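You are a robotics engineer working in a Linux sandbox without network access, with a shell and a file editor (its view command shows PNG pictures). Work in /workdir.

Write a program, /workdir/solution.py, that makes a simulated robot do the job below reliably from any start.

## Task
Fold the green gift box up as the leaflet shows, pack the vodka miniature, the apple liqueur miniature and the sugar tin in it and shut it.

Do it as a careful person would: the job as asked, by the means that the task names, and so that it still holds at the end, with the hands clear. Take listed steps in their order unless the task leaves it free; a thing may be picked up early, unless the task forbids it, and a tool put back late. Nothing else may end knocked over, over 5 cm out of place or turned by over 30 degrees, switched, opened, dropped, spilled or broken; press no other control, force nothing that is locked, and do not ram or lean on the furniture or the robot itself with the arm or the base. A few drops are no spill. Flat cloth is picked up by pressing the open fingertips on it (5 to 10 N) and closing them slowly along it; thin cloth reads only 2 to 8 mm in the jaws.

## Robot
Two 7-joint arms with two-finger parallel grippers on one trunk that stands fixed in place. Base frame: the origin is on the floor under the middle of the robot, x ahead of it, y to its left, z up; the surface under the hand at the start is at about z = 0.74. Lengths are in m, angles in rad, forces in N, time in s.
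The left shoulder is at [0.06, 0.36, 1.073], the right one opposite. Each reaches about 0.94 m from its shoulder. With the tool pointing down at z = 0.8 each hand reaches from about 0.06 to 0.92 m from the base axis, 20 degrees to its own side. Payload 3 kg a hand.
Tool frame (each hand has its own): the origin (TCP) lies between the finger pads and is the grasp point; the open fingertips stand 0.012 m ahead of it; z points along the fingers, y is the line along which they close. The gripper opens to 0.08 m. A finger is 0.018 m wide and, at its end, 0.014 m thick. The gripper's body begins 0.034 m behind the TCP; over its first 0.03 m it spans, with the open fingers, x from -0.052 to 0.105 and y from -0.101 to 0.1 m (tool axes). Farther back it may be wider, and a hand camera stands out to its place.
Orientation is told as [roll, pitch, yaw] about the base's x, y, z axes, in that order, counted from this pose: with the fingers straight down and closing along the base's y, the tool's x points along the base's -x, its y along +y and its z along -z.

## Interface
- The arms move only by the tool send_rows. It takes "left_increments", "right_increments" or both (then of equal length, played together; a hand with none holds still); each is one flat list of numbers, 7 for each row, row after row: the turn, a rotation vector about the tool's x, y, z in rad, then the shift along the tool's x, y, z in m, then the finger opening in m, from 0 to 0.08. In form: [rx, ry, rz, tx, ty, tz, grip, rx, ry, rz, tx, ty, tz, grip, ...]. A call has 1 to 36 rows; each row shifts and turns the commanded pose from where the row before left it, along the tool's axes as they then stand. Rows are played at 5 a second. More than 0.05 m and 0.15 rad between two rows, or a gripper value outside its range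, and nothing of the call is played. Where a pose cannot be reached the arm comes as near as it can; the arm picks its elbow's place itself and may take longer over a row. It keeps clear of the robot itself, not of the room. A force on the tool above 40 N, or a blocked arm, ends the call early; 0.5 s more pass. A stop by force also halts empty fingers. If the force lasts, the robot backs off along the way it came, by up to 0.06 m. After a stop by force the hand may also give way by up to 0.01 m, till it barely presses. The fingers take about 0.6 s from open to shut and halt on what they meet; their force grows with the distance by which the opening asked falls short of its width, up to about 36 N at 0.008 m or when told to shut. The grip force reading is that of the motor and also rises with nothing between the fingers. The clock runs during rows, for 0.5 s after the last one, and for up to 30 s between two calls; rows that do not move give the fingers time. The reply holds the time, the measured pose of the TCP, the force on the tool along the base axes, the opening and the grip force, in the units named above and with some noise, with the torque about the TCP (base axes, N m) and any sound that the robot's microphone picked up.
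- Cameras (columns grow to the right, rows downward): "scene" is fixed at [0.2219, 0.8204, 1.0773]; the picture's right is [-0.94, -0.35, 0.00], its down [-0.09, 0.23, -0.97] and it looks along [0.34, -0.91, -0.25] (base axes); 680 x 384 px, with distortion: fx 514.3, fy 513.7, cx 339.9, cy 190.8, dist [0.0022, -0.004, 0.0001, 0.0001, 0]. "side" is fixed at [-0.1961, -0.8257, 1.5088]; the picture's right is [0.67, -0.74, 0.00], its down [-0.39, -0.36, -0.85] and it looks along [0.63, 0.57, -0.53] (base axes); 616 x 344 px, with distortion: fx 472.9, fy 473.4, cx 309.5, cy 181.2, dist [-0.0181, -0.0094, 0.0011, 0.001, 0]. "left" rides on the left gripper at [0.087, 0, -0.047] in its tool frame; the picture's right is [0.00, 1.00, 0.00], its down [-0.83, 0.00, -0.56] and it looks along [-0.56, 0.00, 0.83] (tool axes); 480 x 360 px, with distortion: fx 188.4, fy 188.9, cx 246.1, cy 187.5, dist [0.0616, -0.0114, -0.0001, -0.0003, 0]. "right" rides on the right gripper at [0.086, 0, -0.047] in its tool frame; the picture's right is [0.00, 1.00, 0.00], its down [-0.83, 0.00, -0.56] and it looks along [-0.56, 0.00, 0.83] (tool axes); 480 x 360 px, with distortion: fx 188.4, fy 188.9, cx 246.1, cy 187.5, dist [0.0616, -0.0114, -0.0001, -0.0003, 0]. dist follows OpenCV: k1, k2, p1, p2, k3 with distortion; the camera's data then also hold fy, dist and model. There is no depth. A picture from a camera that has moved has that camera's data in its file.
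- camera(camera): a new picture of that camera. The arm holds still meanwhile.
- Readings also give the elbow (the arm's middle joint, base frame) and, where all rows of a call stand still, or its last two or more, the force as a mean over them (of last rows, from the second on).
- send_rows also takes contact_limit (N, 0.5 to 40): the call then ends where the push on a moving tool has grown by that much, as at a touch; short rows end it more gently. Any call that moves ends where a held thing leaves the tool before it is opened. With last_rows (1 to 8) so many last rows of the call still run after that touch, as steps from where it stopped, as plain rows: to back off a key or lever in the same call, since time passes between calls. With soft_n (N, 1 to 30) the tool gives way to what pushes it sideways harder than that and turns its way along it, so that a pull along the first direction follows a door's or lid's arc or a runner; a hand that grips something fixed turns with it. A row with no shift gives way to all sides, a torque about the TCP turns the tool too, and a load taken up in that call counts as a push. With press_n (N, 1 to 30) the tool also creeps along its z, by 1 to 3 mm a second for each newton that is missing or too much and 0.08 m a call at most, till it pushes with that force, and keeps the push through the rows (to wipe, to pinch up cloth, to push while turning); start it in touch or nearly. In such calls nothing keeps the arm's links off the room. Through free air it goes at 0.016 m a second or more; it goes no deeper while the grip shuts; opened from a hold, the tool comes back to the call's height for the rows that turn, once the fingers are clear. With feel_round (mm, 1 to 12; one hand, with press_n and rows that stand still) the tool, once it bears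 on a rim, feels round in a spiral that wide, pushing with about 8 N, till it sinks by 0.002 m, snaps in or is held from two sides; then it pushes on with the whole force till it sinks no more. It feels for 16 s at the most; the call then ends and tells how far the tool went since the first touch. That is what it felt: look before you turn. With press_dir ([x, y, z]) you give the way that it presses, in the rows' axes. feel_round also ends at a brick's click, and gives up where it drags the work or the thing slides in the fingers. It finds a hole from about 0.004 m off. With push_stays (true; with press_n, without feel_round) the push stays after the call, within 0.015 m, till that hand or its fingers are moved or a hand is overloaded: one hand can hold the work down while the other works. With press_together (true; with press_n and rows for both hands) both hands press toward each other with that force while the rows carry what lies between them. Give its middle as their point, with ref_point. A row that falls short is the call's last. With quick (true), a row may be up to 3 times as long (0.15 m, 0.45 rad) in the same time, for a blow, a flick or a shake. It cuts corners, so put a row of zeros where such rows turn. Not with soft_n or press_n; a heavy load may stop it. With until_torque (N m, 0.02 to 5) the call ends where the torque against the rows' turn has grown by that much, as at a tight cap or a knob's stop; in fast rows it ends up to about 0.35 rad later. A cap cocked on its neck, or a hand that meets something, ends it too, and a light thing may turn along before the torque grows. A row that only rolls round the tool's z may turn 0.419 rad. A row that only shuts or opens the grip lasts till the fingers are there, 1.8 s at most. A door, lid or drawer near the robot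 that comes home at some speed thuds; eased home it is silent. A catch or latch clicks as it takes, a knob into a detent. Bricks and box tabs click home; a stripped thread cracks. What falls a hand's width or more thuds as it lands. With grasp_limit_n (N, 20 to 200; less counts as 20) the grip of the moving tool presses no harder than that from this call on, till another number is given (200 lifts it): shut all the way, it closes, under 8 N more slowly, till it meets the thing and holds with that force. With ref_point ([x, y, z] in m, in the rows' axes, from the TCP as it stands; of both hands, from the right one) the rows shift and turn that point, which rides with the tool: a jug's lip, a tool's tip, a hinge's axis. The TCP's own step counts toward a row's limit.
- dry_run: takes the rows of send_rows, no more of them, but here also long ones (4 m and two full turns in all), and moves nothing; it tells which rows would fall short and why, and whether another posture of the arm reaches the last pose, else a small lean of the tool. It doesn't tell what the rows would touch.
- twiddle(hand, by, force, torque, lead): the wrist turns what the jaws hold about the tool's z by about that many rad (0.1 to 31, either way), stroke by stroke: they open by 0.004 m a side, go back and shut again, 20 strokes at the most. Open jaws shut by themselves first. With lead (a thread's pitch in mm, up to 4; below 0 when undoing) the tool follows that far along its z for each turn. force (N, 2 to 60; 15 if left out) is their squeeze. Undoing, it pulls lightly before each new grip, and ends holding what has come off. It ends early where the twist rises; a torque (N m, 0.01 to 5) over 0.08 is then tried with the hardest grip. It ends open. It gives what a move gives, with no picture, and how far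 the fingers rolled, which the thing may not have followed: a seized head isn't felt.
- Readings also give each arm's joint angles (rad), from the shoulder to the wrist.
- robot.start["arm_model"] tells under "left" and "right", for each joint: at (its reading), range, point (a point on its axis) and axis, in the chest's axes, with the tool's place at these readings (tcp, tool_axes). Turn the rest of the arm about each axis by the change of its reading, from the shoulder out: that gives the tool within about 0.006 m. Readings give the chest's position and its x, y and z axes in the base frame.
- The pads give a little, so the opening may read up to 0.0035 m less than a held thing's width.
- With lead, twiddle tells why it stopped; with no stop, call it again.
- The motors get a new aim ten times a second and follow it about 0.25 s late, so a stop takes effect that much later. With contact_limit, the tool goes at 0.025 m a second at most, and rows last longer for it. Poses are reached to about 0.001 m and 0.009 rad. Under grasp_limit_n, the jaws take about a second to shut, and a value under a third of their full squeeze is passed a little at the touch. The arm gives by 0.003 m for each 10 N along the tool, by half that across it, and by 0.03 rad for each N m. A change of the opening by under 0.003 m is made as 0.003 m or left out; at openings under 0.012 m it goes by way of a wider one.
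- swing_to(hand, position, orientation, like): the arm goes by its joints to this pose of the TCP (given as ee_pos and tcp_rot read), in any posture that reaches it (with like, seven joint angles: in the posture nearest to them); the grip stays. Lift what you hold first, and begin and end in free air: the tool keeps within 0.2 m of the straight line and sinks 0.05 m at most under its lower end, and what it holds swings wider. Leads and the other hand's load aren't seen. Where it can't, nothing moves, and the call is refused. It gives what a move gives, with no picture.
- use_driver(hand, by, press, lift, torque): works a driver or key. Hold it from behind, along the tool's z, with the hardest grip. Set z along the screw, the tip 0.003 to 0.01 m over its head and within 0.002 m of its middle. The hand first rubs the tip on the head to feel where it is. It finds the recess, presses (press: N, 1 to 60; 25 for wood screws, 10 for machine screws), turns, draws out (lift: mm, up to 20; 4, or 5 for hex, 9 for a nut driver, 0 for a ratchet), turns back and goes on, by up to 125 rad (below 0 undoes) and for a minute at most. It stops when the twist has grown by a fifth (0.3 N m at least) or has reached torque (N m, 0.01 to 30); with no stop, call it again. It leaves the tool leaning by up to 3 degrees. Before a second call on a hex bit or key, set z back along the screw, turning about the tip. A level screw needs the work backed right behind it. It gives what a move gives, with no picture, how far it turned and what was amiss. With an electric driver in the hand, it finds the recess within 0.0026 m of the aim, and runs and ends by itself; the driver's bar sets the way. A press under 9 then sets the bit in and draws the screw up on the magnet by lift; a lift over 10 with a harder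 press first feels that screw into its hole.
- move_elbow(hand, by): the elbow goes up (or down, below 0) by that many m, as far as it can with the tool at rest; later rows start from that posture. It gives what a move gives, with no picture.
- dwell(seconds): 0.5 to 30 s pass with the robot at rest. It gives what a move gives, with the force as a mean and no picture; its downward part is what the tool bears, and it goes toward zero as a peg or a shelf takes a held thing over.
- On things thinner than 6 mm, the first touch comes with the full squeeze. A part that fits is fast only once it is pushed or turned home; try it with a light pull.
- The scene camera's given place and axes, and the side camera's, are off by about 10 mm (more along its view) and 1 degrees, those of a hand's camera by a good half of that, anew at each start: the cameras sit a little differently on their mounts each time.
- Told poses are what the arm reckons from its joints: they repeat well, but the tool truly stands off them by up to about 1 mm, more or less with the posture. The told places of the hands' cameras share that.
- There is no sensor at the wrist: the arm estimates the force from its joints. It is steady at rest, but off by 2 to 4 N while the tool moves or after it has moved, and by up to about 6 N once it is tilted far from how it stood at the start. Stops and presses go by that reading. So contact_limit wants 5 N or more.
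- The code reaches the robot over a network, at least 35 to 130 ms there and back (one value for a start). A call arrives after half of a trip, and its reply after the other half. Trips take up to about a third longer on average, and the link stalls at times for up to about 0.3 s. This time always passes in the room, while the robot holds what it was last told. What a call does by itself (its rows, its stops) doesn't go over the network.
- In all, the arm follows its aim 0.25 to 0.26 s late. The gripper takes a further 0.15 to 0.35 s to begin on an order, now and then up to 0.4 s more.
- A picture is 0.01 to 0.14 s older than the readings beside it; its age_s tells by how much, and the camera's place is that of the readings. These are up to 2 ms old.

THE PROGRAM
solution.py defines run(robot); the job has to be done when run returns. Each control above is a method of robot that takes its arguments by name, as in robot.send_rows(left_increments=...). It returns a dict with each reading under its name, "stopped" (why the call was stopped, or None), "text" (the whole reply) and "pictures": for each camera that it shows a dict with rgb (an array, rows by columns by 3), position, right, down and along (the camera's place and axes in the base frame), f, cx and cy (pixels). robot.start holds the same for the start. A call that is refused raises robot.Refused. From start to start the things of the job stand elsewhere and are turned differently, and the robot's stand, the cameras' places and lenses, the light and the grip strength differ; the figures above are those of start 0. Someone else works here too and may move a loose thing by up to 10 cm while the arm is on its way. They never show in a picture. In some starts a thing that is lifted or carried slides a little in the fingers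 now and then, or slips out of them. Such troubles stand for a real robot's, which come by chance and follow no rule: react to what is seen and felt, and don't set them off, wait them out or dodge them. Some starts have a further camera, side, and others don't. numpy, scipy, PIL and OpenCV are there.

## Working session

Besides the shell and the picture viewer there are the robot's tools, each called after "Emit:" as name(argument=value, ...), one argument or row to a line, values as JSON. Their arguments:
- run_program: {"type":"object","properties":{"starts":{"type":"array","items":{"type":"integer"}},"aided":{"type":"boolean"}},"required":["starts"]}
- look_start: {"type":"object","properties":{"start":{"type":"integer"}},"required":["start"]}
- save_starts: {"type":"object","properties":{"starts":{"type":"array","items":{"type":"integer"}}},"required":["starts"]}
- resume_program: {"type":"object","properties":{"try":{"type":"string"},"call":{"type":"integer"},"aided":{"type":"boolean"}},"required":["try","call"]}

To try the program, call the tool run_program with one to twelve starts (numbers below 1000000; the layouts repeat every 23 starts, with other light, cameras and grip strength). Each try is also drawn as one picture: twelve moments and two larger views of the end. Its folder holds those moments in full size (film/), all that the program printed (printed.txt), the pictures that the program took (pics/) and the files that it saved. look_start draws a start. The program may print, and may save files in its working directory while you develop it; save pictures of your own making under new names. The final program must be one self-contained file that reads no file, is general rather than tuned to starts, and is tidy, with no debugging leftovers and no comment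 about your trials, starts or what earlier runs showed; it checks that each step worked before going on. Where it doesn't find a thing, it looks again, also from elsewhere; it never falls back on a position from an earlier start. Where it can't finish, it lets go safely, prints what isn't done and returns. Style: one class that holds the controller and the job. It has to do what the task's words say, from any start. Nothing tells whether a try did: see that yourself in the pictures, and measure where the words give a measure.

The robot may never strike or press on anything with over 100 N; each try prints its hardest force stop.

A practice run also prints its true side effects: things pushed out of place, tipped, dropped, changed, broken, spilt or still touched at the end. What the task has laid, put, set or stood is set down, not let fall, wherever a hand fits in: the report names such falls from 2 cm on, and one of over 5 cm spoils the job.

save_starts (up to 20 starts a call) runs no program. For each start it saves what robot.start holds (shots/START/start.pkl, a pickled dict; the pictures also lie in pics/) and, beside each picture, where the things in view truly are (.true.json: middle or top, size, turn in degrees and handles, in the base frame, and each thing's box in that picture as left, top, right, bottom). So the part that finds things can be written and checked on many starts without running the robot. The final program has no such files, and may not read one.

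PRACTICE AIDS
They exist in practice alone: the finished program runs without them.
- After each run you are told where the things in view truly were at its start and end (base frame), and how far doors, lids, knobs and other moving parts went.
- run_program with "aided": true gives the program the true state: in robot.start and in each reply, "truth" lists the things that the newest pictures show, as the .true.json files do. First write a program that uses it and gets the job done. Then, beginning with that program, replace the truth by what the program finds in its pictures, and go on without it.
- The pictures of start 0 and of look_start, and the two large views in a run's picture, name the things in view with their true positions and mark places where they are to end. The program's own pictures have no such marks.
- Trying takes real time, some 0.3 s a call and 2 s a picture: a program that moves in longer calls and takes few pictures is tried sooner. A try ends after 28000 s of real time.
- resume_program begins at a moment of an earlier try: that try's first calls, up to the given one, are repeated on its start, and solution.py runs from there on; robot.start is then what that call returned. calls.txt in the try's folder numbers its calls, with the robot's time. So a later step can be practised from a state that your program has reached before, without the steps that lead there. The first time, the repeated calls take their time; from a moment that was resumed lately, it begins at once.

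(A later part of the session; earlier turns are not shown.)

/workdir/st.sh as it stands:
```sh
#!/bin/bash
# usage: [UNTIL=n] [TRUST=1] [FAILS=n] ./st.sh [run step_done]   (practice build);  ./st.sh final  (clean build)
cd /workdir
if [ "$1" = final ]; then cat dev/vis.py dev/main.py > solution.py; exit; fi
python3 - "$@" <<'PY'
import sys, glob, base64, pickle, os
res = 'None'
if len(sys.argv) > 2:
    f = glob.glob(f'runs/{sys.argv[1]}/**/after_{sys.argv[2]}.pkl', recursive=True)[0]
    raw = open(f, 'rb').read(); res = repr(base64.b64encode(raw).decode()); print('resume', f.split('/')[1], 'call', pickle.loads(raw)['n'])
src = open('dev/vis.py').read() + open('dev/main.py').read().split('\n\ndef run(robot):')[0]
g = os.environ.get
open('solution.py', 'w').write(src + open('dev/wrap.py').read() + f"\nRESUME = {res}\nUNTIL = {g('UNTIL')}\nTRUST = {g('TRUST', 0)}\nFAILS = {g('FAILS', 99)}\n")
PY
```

```bash
cd /workdir; ./st.sh final; awk '{n=substr($1,2)+0} (n>=375 && n<=464)' runs/082_start219/log.txt | cut -c1-330 | sed 's/ w=[0-9.]* F=\[[^]]*\]//g' | head -60; cat dev/show.py | head -30
```

```text
#375 SPOT apple (array([ 420.9, -213.7]), -80) (array([ 420., -215.,  750.]), -80.0, 0)
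#376 pick/fly/swing l [-420.   38.  331.] r [256. -42. 123.] 
#377 pack/pick/fly l [-420.   38.  331.] r [256. -43. 160.]  right hand out of reach, approached as far as the arm can: row 3 (row 3: joint 7 at its end (1 is at the shoulder); short by 0.019 m and 0.0 rad)[[-1.8, 1.19, 1.98, 2.3, -1.01, 1.6, -0.45], [-0.56, 0.03, 0.57, 2.64, -2.07, -0.28,
#378 pack/pick/fly l [-420.   38.  330.] r [257. -43. 202.]  right hand out of reach, approached as far as the arm can: row 1 (row 1: joint 6, 7 at its end (1 is at the shoulder); short by 0.007 m and 0.0 rad)[[-1.8, 1.19, 1.98, 2.3, -1.01, 1.6, -0.45], [-1.25, -0.29, 1.22, 2.63, -1.94, -0.57
#379 pack/pick/fly l [-420.   38.  330.] r [256. -44. 204.]  right hand out of reach, approached as far as the arm can: row 1 (row 1: joint 6, 7 at its end (1 is at the shoulder); short by 0.048 m and 0.017 rad)[[-1.8, 1.19, 1.98, 2.3, -1.01, 1.6, -0.45], [-1.24, -0.3, 1.22, 2.63, -1.95, -0.5
#380 pack/pick/fly l [-420.   38.  330.] r [257. -44. 206.]  right hand out of reach, approached as far as the arm can: row 1 (row 1: joint 6, 7 at its end (1 is at the shoulder); short by 0.047 m and 0.017 rad)[[-1.8, 1.19, 1.98, 2.3, -1.01, 1.6, -0.45], [-1.19, -0.29, 1.16, 2.64, -1.95, 
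#381 pack/pick/fly l [-420.   38.  330.] r [257. -44. 208.]  right hand out of reach, approached as far as the arm can: row 1 (row 1: joint 6, 7 at its end (1 is at the shoulder); short by 0.048 m and 0.017 rad)[[-1.8, 1.19, 1.98, 2.3, -1.01, 1.6, -0.45], [-1.19, -0.29, 1.16, 2.64, -1.96, -0.
#382 pack/pick/fly l [-420.   38.  330.] r [258. -44. 210.]  right hand out of reach, approached as far as the arm can: row 1 (row 1: joint 6, 7 at its end (1 is at the shoulder); short by 0.047 m and 0.017 rad)[[-1.8, 1.19, 1.98, 2.3, -1.01, 1.6, -0.45], [-1.15, -0.29, 1.11, 2.65, -1.94, -0.
#383 pack/pick/fly l [-420.   38.  330.] r [258. -44. 212.]  right hand out of reach, approached as far as the arm can: row 1 (row 1: joint 6, 7 at its end (1 is at the shoulder); short by 0.048 m and 0.017 rad)[[-1.8, 1.19, 1.98, 2.3, -1.01, 1.6, -0.45], [-1.14, -0.3, 1.11, 2.65, -1.94, -
#384 pack/pick/fly l [-420.   38.  330.] r [258. -44. 214.]  right hand out of reach, approached as far as the arm can: row 1 (row 1: joint 6, 7 at its end (1 is at the shoulder); short by 0.048 m and 0.017 rad)[[-1.8, 1.19, 1.98, 2.3, -1.01, 1.6, -0.45], [-1.11, -0.28, 1.08, 2.64, -1.97, 
#385 pack/pick/fly l [-420.   38.  330.] r [259. -44. 216.]  right hand out of reach, approached as far as the arm can: row 1 (row 1: joint 6, 7 at its end (1 is at the shoulder); short by 0.048 m and 0.017 rad)[[-1.8, 1.19, 1.98, 2.3, -1.01, 1.6, -0.45], [-1.09, -0.29, 1.05, 2.65, -1.96, -0.
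#386 pack/pick/fly l [-420.   38.  330.] r [258. -44. 218.]  right hand out of reach, approached as far as the arm can: row 1 (row 1: joint 6, 7 at its end (1 is at the shoulder); short by 0.048 m and 0.017 rad)[[-1.8, 1.19, 1.98, 2.3, -1.01, 1.6, -0.45], [-1.07, -0.28, 1.03, 2.64, -1.98, -0.
#387 back_off/back_off l [-420.   38.  330.] r [259. -45. 218.]  right hand out of reach, approached as far as the arm can: row 1 (row 1: joint 6, 7 at its end (1 is at the shoulder); short by 0.006 m and 0.017 rad)[[-1.8, 1.19, 1.98, 2.3, -1.01, 1.6, -0.45], [-1.06, -0.29, 1.02, 2.64, -1.98,
#388 back_off/back_off l [-420.   38.  330.] r [259. -46. 218.]  right hand out of reach, approached as far as the arm can: row 1 (row 1: joint 6, 7 at its end (1 is at the shoulder); short by 0.024 m and 0.07 rad)[[-1.8, 1.19, 1.98, 2.3, -1.01, 1.6, -0.45], [-1.06, -0.29, 1.02, 2.65, -1.97, 
#389 back_off/back_off l [-420.   38.  330.] r [260. -46. 219.]  right hand out of reach, approached as far as the arm can: row 1 (row 1: joint 6, 7 at its end (1 is at the shoulder); short by 0.039 m and 0.087 rad)[[-1.8, 1.19, 1.98, 2.3, -1.01, 1.6, -0.45], [-1.06, -0.29, 1.02, 2.65, -1.98,
#390 back_off/back_off l [-420.   38.  330.] r [262. -48. 222.]  right hand out of reach, approached as far as the arm can: row 1 (row 1: joint 6, 7 at its end (1 is at the shoulder); short by 0.044 m and 0.0 rad)[[-1.8, 1.19, 1.98, 2.3, -1.01, 1.6, -0.45], [-0.98, -0.28, 0.93, 2.66, -1.98
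#391 back_off/back_off l [-420.   38.  330.] r [263. -49. 223.]  right hand out of reach, approached as far as the arm can: row 1 (row 1: joint 6, 7 at its end (1 is at the shoulder); short by 0.045 m and 0.017 rad)[[-1.8, 1.19, 1.98, 2.3, -1.01, 1.6, -0.45], [-0.98, -0.29, 0.93, 2.66, -1.
#392 back_off/back_off l [-420.   38.  330.] r [263. -50. 226.]  right hand out of reach, approached as far as the arm can: row 1 (row 1: joint 6, 7 at its end (1 is at the shoulder); short by 0.045 m and 0.017 rad)[[-1.8, 1.19, 1.98, 2.3, -1.01, 1.6, -0.45], [-0.94, -0.28, 0.88, 2.66, -2.0, 
#393 back_off/back_off l [-420.   38.  330.] r [264. -51. 227.]  right hand out of reach, approached as far as the arm can: row 1 (row 1: joint 6, 7 at its end (1 is at the shoulder); short by 0.045 m and 0.017 rad)[[-1.8, 1.19, 1.98, 2.3, -1.01, 1.6, -0.45], [-0.92, -0.29, 0.86, 2.67, -1.98,
#394 back_off/back_off l [-420.   38.  330.] r [265. -52. 229.]  right hand out of reach, approached as far as the arm can: row 1 (row 1: joint 6, 7 at its end (1 is at the shoulder); short by 0.046 m and 0.035 rad)[[-1.8, 1.19, 1.98, 2.3, -1.01, 1.6, -0.45], [-0.88, -0.29, 0.82, 2.67, -2.01, -0
#395 back_off/back_off l [-420.   38.  330.] r [266. -53. 230.]  right hand out of reach, approached as far as the arm can: row 1 (row 1: joint 6, 7 at its end (1 is at the shoulder); short by 0.044 m and 0.017 rad)[[-1.8, 1.19, 1.98, 2.3, -1.01, 1.6, -0.45], [-0.88, -0.29, 0.82, 2.67, -2.01,
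#396 seek/overview/fly l [-420.   38.  330.] r [266. -53. 230.]  right hand out of reach, approached as far as the arm can: row 1 (row 1: joint 6, 7 at its end (1 is at the shoulder); short by 0.008 m and 0.07 rad)[[-1.8, 1.19, 1.98, 2.3, -1.01, 1.6, -0.45], [-0.88, -0.29, 0.82, 2.67, -2.01, 
#397 seek/overview/fly l [-420.   38.  330.] r [266. -53. 230.]  right hand out of reach, approached as far as the arm can: row 1 (row 1: joint 6, 7 at its end (1 is at the shoulder); short by 0.026 m and 0.07 rad)[[-1.8, 1.19, 1.98, 2.3, -1.01, 1.6, -0.45], [-0.88, -0.29, 0.82, 2.67, -2.01, 
#398 seek/overview/fly l [-420.   38.  330.] r [267. -53. 232.]  right hand out of reach, approached as far as the arm can: row 1 (row 1: joint 6, 7 at its end (1 is at the shoulder); short by 0.048 m and 0.0 rad)[[-1.8, 1.19, 1.98, 2.3, -1.01, 1.6, -0.45], [-0.84, -0.29, 0.76, 2.68, -2.0, -0.57
#399 seek/overview/fly l [-420.   38.  330.] r [266. -53. 234.]  right hand out of reach, approached as far as the arm can: row 1 (row 1: joint 6, 7 at its end (1 is at the shoulder); short by 0.048 m and 0.017 rad)[[-1.8, 1.19, 1.98, 2.3, -1.01, 1.6, -0.45], [-0.84, -0.3, 0.77, 2.67, -2.01, -0.
#400 seek/overview/fly l [-420.   38.  330.] r [266. -53. 236.]  right hand out of reach, approached as far as the arm can: row 1 (row 1: joint 6, 7 at its end (1 is at the shoulder); short by 0.048 m and 0.017 rad)[[-1.8, 1.19, 1.98, 2.3, -1.01, 1.6, -0.45], [-0.79, -0.3, 0.72, 2.68, -2.02, -0.
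#401 seek/overview/fly l [-420.   38.  330.] r [267. -53. 238.]  right hand out of reach, approached as far as the arm can: row 1 (row 1: joint 6, 7 at its end (1 is at the shoulder); short by 0.048 m and 0.017 rad)[[-1.8, 1.19, 1.98, 2.3, -1.01, 1.6, -0.45], [-0.79, -0.3, 0.71, 2.68, -2.01, 
#402 seek/overview/fly l [-420.   38.  330.] r [267. -53. 239.]  right hand out of reach, approached as far as the arm can: row 1 (row 1: joint 6, 7 at its end (1 is at the shoulder); short by 0.048 m and 0.017 rad)[[-1.8, 1.19, 1.98, 2.3, -1.01, 1.6, -0.45], [-0.79, -0.3, 0.71, 2.68, -2.01, 
#403 seek/overview/fly l [-420.   38.  330.] r [267. -53. 241.]  right hand out of reach, approached as far as the arm can: row 1 (row 1: joint 6, 7 at its end (1 is at the shoulder); short by 0.048 m and 0.017 rad)[[-1.8, 1.19, 1.98, 2.3, -1.01, 1.6, -0.45], [-0.73, -0.3, 0.66, 2.68, -2.03, 
#404 seek/overview/fly l [-420.   38.  330.] r [267. -53. 243.]  right hand out of reach, approached as far as the arm can: row 1 (row 1: joint 6, 7 at its end (1 is at the shoulder); short by 0.048 m and 0.017 rad)[[-1.8, 1.19, 1.98, 2.3, -1.01, 1.6, -0.45], [-0.73, -0.3, 0.65, 2.68, -2.03, 
#405 back_off/back_off l [-420.   38.  330.] r [268. -53. 242.]  right hand out of reach, approached as far as the arm can: row 1 (row 1: joint 6, 7 at its end (1 is at the shoulder); short by 0.008 m and 0.122 rad)[[-1.8, 1.19, 1.98, 2.3, -1.01, 1.6, -0.45], [-0.73, -0.3, 0.65, 2.68, -2.02, 
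#406 back_off/back_off l [-420.   38.  330.] r [269. -55. 244.]  right hand out of reach, approached as far as the arm can: row 1 (row 1: joint 6, 7 at its end (1 is at the shoulder); short by 0.023 m and 0.0 rad)[[-1.8, 1.19, 1.98, 2.3, -1.01, 1.6, -0.45], [-0.69, -0.3, 0.61, 2.68, -2.05, -0
#407 back_off/back_off l [-420.   38.  330.] r [270. -57. 246.]  right hand out of reach, approached as far as the arm can: row 1 (row 1: joint 6, 7 at its end (1 is at the shoulder); short by 0.036 m and 0.0 rad)[[-1.8, 1.19, 1.98, 2.3, -1.01, 1.6, -0.45], [-0.68, -0.32, 0.59, 2.7, -2.02, -0
#408 back_off/back_off l [-420.   38.  330.] r [271. -57. 247.]  right hand out of reach, approached as far as the arm can: row 1 (row 1: joint 6, 7 at its end (1 is at the shoulder); short by 0.042 m and 0.017 rad)[[-1.8, 1.19, 1.98, 2.3, -1.01, 1.6, -0.45], [-0.64, -0.31, 0.55, 2.7, -2.04, 
#409 back_off/back_off l [-420.   38.  330.] r [272. -59. 249.]  right hand out of reach, approached as far as the arm can: row 1 (row 1: joint 6, 7 at its end (1 is at the shoulder); short by 0.044 m and 0.017 rad)[[-1.8, 1.19, 1.98, 2.3, -1.01, 1.6, -0.45], [-0.65, -0.32, 0.55, 2.7, -2.05, 
#410 back_off/back_off l [-420.   38.  330.] r [273. -60. 252.]  right hand out of reach, approached as far as the arm can: row 1 (row 1: joint 6, 7 at its end (1 is at the shoulder); short by 0.044 m and 0.017 rad)[[-1.8, 1.19, 1.98, 2.3, -1.01, 1.6, -0.45], [-0.59, -0.33, 0.5, 2.7, -2.06, -
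#411 back_off/back_off l [-420.   38.  330.] r [274. -60. 252.]  right hand out of reach, approached as far as the arm can: row 1 (row 1: joint 6, 7 at its end (1 is at the shoulder); short by 0.044 m and 0.017 rad)[[-1.8, 1.19, 1.98, 2.3, -1.01, 1.6, -0.45], [-0.59, -0.33, 0.48, 2.7, -2.05, 
#412 back_off/back_off l [-420.   38.  330.] r [275. -61. 254.]  right hand out of reach, approached as far as the arm can: row 1 (row 1: joint 6, 7 at its end (1 is at the shoulder); short by 0.046 m and 0.035 rad)[[-1.8, 1.19, 1.98, 2.3, -1.01, 1.6, -0.45], [-0.59, -0.33, 0.48, 2.71, -2.05,
#413 back_off/back_off l [-420.   38.  330.] r [276. -63. 255.]  right hand out of reach, approached as far as the arm can: row 1 (row 1: joint 6, 7 at its end (1 is at the shoulder); short by 0.044 m and 0.035 rad)[[-1.8, 1.19, 1.98, 2.3, -1.01, 1.6, -0.45], [-0.54, -0.33, 0.43, 2.71, -2.06,
#414 seek/overview/fly l [-420.   38.  330.] r [276. -62. 255.]  right hand out of reach, approached as far as the arm can: row 1 (row 1: joint 6, 7 at its end (1 is at the shoulder); short by 0.007 m and 0.14 rad)[[-1.8, 1.19, 1.98, 2.3, -1.01, 1.6, -0.45], [-0.54, -0.33, 0.43, 2.71, -2.06, 
#415 seek/overview/fly l [-420.   38.  330.] r [276. -62. 256.]  right hand out of reach, approached as far as the arm can: row 1 (row 1: joint 6, 7 at its end (1 is at the shoulder); short by 0.024 m and 0.0 rad)[[-1.8, 1.19, 1.98, 2.3, -1.01, 1.6, -0.45], [-0.55, -0.34, 0.44, 2.71, -2.07, -
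#416 seek/overview/fly l [-420.   38.  330.] r [276. -63. 258.]  right hand out of reach, approached as far as the arm can: row 1 (row 1: joint 6, 7 at its end (1 is at the shoulder); short by 0.044 m and 0.0 rad)[[-1.8, 1.19, 1.98, 2.3, -1.01, 1.6, -0.45], [-0.54, -0.34, 0.43, 2.71, -2.06, -
#417 seek/overview/fly l [-420.   38.  330.] r [276. -62. 260.]  right hand out of reach, approached as far as the arm can: row 1 (row 1: joint 6, 7 at its end (1 is at the shoulder); short by 0.048 m and 0.017 rad)[[-1.8, 1.19, 1.98, 2.3, -1.01, 1.6, -0.45], [-0.5, -0.34, 0.39, 2.71, -2.07, 
#418 seek/overview/fly l [-420.   38.  330.] r [276. -62. 262.]  right hand out of reach, approached as far as the arm can: row 1 (row 1: joint 6, 7 at its end (1 is at the shoulder); short by 0.048 m and 0.017 rad)[[-1.8, 1.19, 1.98, 2.3, -1.01, 1.6, -0.45], [-0.51, -0.35, 0.39, 2.71, -2.08,
#419 seek/overview/fly l [-420.   38.  330.] r [276. -62. 264.]  right hand out of reach, approached as far as the arm can: row 1 (row 1: joint 6, 7 at its end (1 is at the shoulder); short by 0.048 m and 0.017 rad)[[-1.8, 1.19, 1.98, 2.3, -1.01, 1.6, -0.45], [-0.5, -0.35, 0.38, 2.72, -2.06, 
#420 seek/overview/fly l [-420.   38.  330.] r [276. -62. 265.]  right hand out of reach, approached as far as the arm can: row 1 (row 1: joint 6, 7 at its end (1 is at the shoulder); short by 0.048 m and 0.017 rad)[[-1.8, 1.19, 1.98, 2.3, -1.01, 1.6, -0.45], [-0.46, -0.35, 0.35, 2.71, -2.08,
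#421 seek/overview/fly l [-420.   38.  330.] r [277. -61. 267.]  right hand out of reach, approached as far as the arm can: row 1 (row 1: joint 6, 7 at its end (1 is at the shoulder); short by 0.048 m and 0.017 rad)[[-1.8, 1.19, 1.98, 2.3, -1.01, 1.6, -0.45], [-0.47, -0.35, 0.35, 2.7, -2.09, 
#422 seek/overview/fly l [-420.   38.  330.] r [277. -62. 269.]  right hand out of reach, approached as far as the arm can: row 1 (row 1: joint 6, 7 at its end (1 is at the shoulder); short by 0.005 m and 0.0 rad)[[-1.8, 1.19, 1.98, 2.3, -1.01, 1.6, -0.45], [-0.46, -0.36, 0.33, 2.71, -2.07, -
#423 seek/overview/fly l [-420.   38.  330.] r [277. -62. 270.]  right hand out of reach, approached as far as the arm can: row 1 (row 1: joint 6, 7 at its end (1 is at the shoulder); short by 0.021 m and 0.017 rad)[[-1.8, 1.19, 1.98, 2.3, -1.01, 1.6, -0.45], [-0.46, -0.36, 0.34, 2.71, -2.08,
#424 seek/overview/fly l [-420.   38.  330.] r [277. -62. 272.]  right hand out of reach, approached as far as the arm can: row 1 (row 1: joint 6, 7 at its end (1 is at the shoulder); short by 0.037 m and 0.017 rad)[[-1.8, 1.19, 1.98, 2.3, -1.01, 1.6, -0.45], [-0.46, -0.37, 0.33, 2.71, -2.07,
#425 seek/overview/fly l [-420.   38.  330.] r [277. -62. 273.]  right hand out of reach, approached as far as the arm can: row 1 (row 1: joint 6, 7 at its end (1 is at the shoulder); short by 0.045 m and 0.017 rad)[[-1.8, 1.19, 1.98, 2.3, -1.01, 1.6, -0.45], [-0.42, -0.36, 0.3, 2.7, -2.1, -0
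#426 seek/overview/fly l [-420.   38.  330.] r [277. -61. 275.]  right hand out of reach, approached as far as the arm can: row 1 (row 1: joint 6, 7 at its end (1 is at the shoulder); short by 0.048 m and 0.017 rad)[[-1.8, 1.19, 1.98, 2.3, -1.01, 1.6, -0.45], [-0.41, -0.37, 0.28, 2.71, -2.08,
#427 seek/overview/fly l [-420.   38.  330.] r [277. -61. 276.]  right hand out of reach, approached as far as the arm can: row 1 (row 1: joint 6, 7 at its end (1 is at the shoulder); short by 0.049 m and 0.035 rad)[[-1.8, 1.19, 1.98, 2.3, -1.01, 1.6, -0.45], [-0.41, -0.37, 0.28, 2.71, -2.08,
#428 seek/overview/fly l [-420.   38.  330.] r [277. -61. 276.]  right hand out of reach, approached as far as the arm can: row 1 (row 1: joint 6, 7 at its end (1 is at the shoulder); short by 0.049 m and 0.035 rad)[[-1.8, 1.19, 1.98, 2.3, -1.01, 1.6, -0.45], [-0.41, -0.37, 0.28, 2.71, -2.08,
#429 seek/overview/fly l [-420.   38.  330.] r [277. -61. 277.]  right hand out of reach, approached as far as the arm can: row 1 (row 1: joint 6, 7 at its end (1 is at the shoulder); short by 0.049 m and 0.035 rad)[[-1.8, 1.19, 1.98, 2.3, -1.01, 1.6, -0.45], [-0.41, -0.37, 0.28, 2.71, -2.09,
#430 seek/overview/fly l [-420.   38.  330.] r [277. -61. 278.]  right hand out of reach, approached as far as the arm can: row 1 (row 1: joint 6, 7 at its end (1 is at the shoulder); short by 0.005 m and 0.0 rad)[[-1.8, 1.19, 1.98, 2.3, -1.01, 1.6, -0.45], [-0.4, -0.38, 0.27, 2.72, -2.07, -0
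#431 seek/overview/fly l [-420.   38.  330.] r [277. -61. 281.]  right hand out of reach, approached as far as the arm can: row 1 (row 1: joint 6, 7 at its end (1 is at the shoulder); short by 0.023 m and 0.017 rad)[[-1.8, 1.19, 1.98, 2.3, -1.01, 1.6, -0.45], [-0.36, -0.38, 0.24, 2.71, -2.1, 
#432 seek/overview/fly l [-420.   38.  330.] r [278. -61. 282.]  right hand out of reach, approached as far as the arm can: row 1 (row 1: joint 6, 7 at its end (1 is at the shoulder); short by 0.033 m and 0.017 rad)[[-1.8, 1.19, 1.98, 2.3, -1.01, 1.6, -0.45], [-0.36, -0.38, 0.23, 2.71, -2.09,
#433 seek/overview/fly l [-420.   38.  330.] r [278. -60. 283.]  right hand out of reach, approached as far as the arm can: row 1 (row 1: joint 6, 7 at its end (1 is at the shoulder); short by 0.039 m and 0.017 rad)[[-1.8, 1.19, 1.98, 2.3, -1.01, 1.6, -0.45], [-0.36, -0.39, 0.24, 2.71, -2.1, 
#434 seek/overview/fly l [-420.   38.  330.] r [278. -60. 286.]  right hand out of reach, approached as far as the arm can: row 1 (row 1: joint 6, 7 at its end (1 is at the shoulder); short by 0.04 m and 0.017 rad)[[-1.8, 1.19, 1.98, 2.3, -1.01, 1.6, -0.45], [-0.36, -0.39, 0.23, 2.71, -2.09, 
"""python3 dev/show.py RUN n... -> v/m.png (plain pictures)"""
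import sys; sys.path.insert(0,'/workdir/dev')
from data import *
want=[int(a) for a in sys.argv[2:]]; ims=[cv2.imread(o['file']) for o in load(sys.argv[1]) if o['n'] in want]
while len(ims)%3: ims.append(ims[0]*0)
cv2.imwrite('/workdir/v/m.png',np.vstack([np.hstack(ims[i:i+3]) for i in range(0,len(ims),3)]))
```

View /workdir/runs/082_start219/film.png

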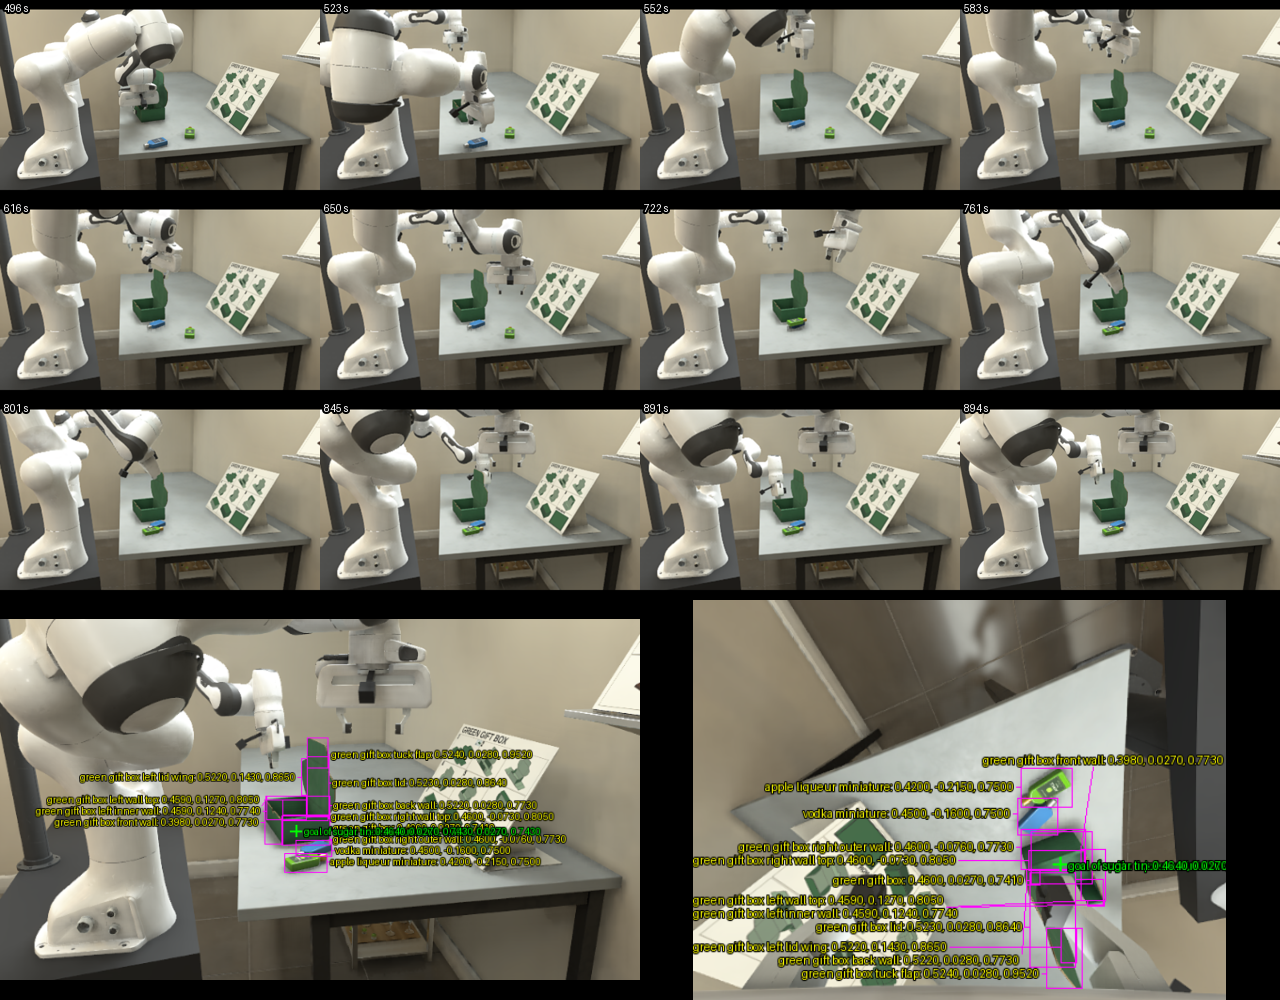

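```bash
cd /workdir; cat dev/gm.py | head -40; cat dev/data.py | head -40; python3 dev/show.py 082_start219 252 258 270 276 282 496
```

```text
"""python3 dev/gm.py RUN:gift:n ... -> masks and fit"""
import sys, warnings; warnings.simplefilter('ignore'); sys.path.insert(0,'/workdir/dev')
from data import *
from crops import gift_pose
ims=[]; S=200
for a in sys.argv[1:]:
    run,name,n=a.split(':'); run=run[:3]+'_start'+run[3:]; name=ITEMS[name]; g=GIFTS[name]; O=load(run)
    st=pickle.load(open(f'/workdir/runs/{run}/after_0.pkl','rb')); V=[view(o) for o in O[:10]]; st['table']=find_table(V[:2],st['shape']); st['whites']={h:table_colour([v for v in V if v['name']==h],st['shape'],st['table']) for h in HANDS}
    o=[o for o in O if o['n']==int(n)][0]
    v=view(o); e=eye_of(v,o['shape']); G=gift_pose(o,name); w=st['whites'][v['name']]
    T=find_gift(g,[v],o['shape'],st['table'],st['whites'],3 if G[2,3]>741.5 else 0)
    col=tinted(v,w,g.hues,g.saturation); m=np.dstack([col,glare_in(v,w,col),v['rgb'].sum(-1)<.75*w.sum()]).astype('u1')*200
    P=project(v,e,moved(G,g.form.solid)); c=(P.min(0)+P.max(0))/2; z=S/2/(np.ptp(P,axis=0).max()*0.8); M=np.array([[z,0,S/2-z*c[0]],[0,z,S/2-z*c[1]]]); two=[]
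    for src in (np.uint8(v['rgb'][...,::-1]),m):
        im=cv2.warpAffine(src,M,(S,S))
        for X,cl in ((G,(255,255,255)),(T,(0,255,255))):
            if X is not None and src is m:
                for pts in [cv2.convexHull(np.float32(project(v,e,moved(X,g.form.body))))[:,0]]+[project(v,e,moved(X,l)) for l in g.form.labels]: cv2.polylines(im,[np.int32((pts-c)*z+S/2)],True,cl,1)
        two.append(im)
    ims.append(np.vstack(two))
while len(ims)%7 and len(ims)>7: ims.append(ims[0]*0)
cv2.imwrite('/workdir/v/m.png',np.vstack([np.hstack(ims[i:i+7]) for i in range(0,len(ims),7)]))
import sys, glob, json, pickle, cv2, numpy as np
sys.path.insert(0, '/workdir/dev')
from vis import *
def mine(k):
    for a, b in (('front wall', 'front'), ('back wall', 'back'), ('tuck flap', 'tuck'), ('outer wall', 'wall'), ('wall top', 'top'), ('inner wall', 'inner'), ('lid wing', 'wing')): k = k.replace(a, b)
    return k
def true_box(t):
    b = t['green gift box']; c = np.array(b['centre']); yaw = b['yaw']; num = []
    for k, off in (('tuck flap', 90), ('lid', 90), ('back wall', 90), ('left inner wall', 180), ('right inner wall', 0), ('left wall top', 180), ('right wall top', 0), ('left outer wall', 180), ('right outer wall', 0), ('front wall', -90)):
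        if k in t and 'pivot' in t[k] and t[k].get('at') == b.get('at'):
            v = np.array(t[k]['pivot']) - c
            d = (np.degrees(np.arctan2(v[1], v[0])) - off - yaw + 180) % 360 - 180
            if abs(d) < 1 and np.linalg.norm(v) > 0.1: num.append(d)
    if num: yaw += np.mean(num)
    return pose([c[0] * 1e3, c[1] * 1e3, TABLE], rz(yaw))
def picture(f):
    p = {k: np.array(v) if isinstance(v, list) else v for k, v in json.load(open(f[:-4] + '.json')).items()}
    p['rgb'] = cv2.imread(f)[..., ::-1].copy(); return p
def load(run):
    d = glob.glob(f'/workdir/runs/{run}')[0]; out = []
    with open(glob.glob(d + '/**/views.pkl', recursive=True)[0], 'rb') as f:
        while True:
            try: out.append(pickle.load(f))
            except EOFError: break
    fs = [f for f in sorted(glob.glob(d + '/pics/*.png'), key=lambda f: int(f.split('/')[-1].split('_')[0])) if '/000_' not in f][-len(out):]
    for o, f in zip(out, fs):
        assert o['camera'] in f.split('/')[-1]
        o['file'] = f
        if 'green gift box' in o['truth']: o['true'] = true_box(o['truth']); o['folds'] = {mine(k): v['now'] for k, v in o['truth'].items() if 'now' in v}
    return out
def hands_of(st):
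    return {h: (pose(np.array(st[h + '_ee_pos']) * 1e3, Rotation.from_euler('xyz', st[h + '_tcp_rot']).as_matrix() @ DOWN), st[h + '_grip_width'] * 1e3) for h in HANDS}
def view(o): return make_view(o['camera'], picture(o['file']), hands_of(o['state']))
def shape_of(o):
    T = o['true']; return dict(o['folds'], x=T[0, 3], y=T[1, 3], yaw=np.degrees(np.arctan2(T[1, 0], T[0, 0])))
def draw(v, shape, z=2):
    im = cv2.resize(np.clip(v['rgb'][..., ::-1], 0, 255).astype('u1'), None, fx=z, fy=z, interpolation=cv2.INTER_CUBIC)
    panel, local, pixel, normal, backed, size = edges_in(v, shape)
    if not len(panel): return im
    off, clear = find_edges(v, pixel, normal, backed, 2)
```

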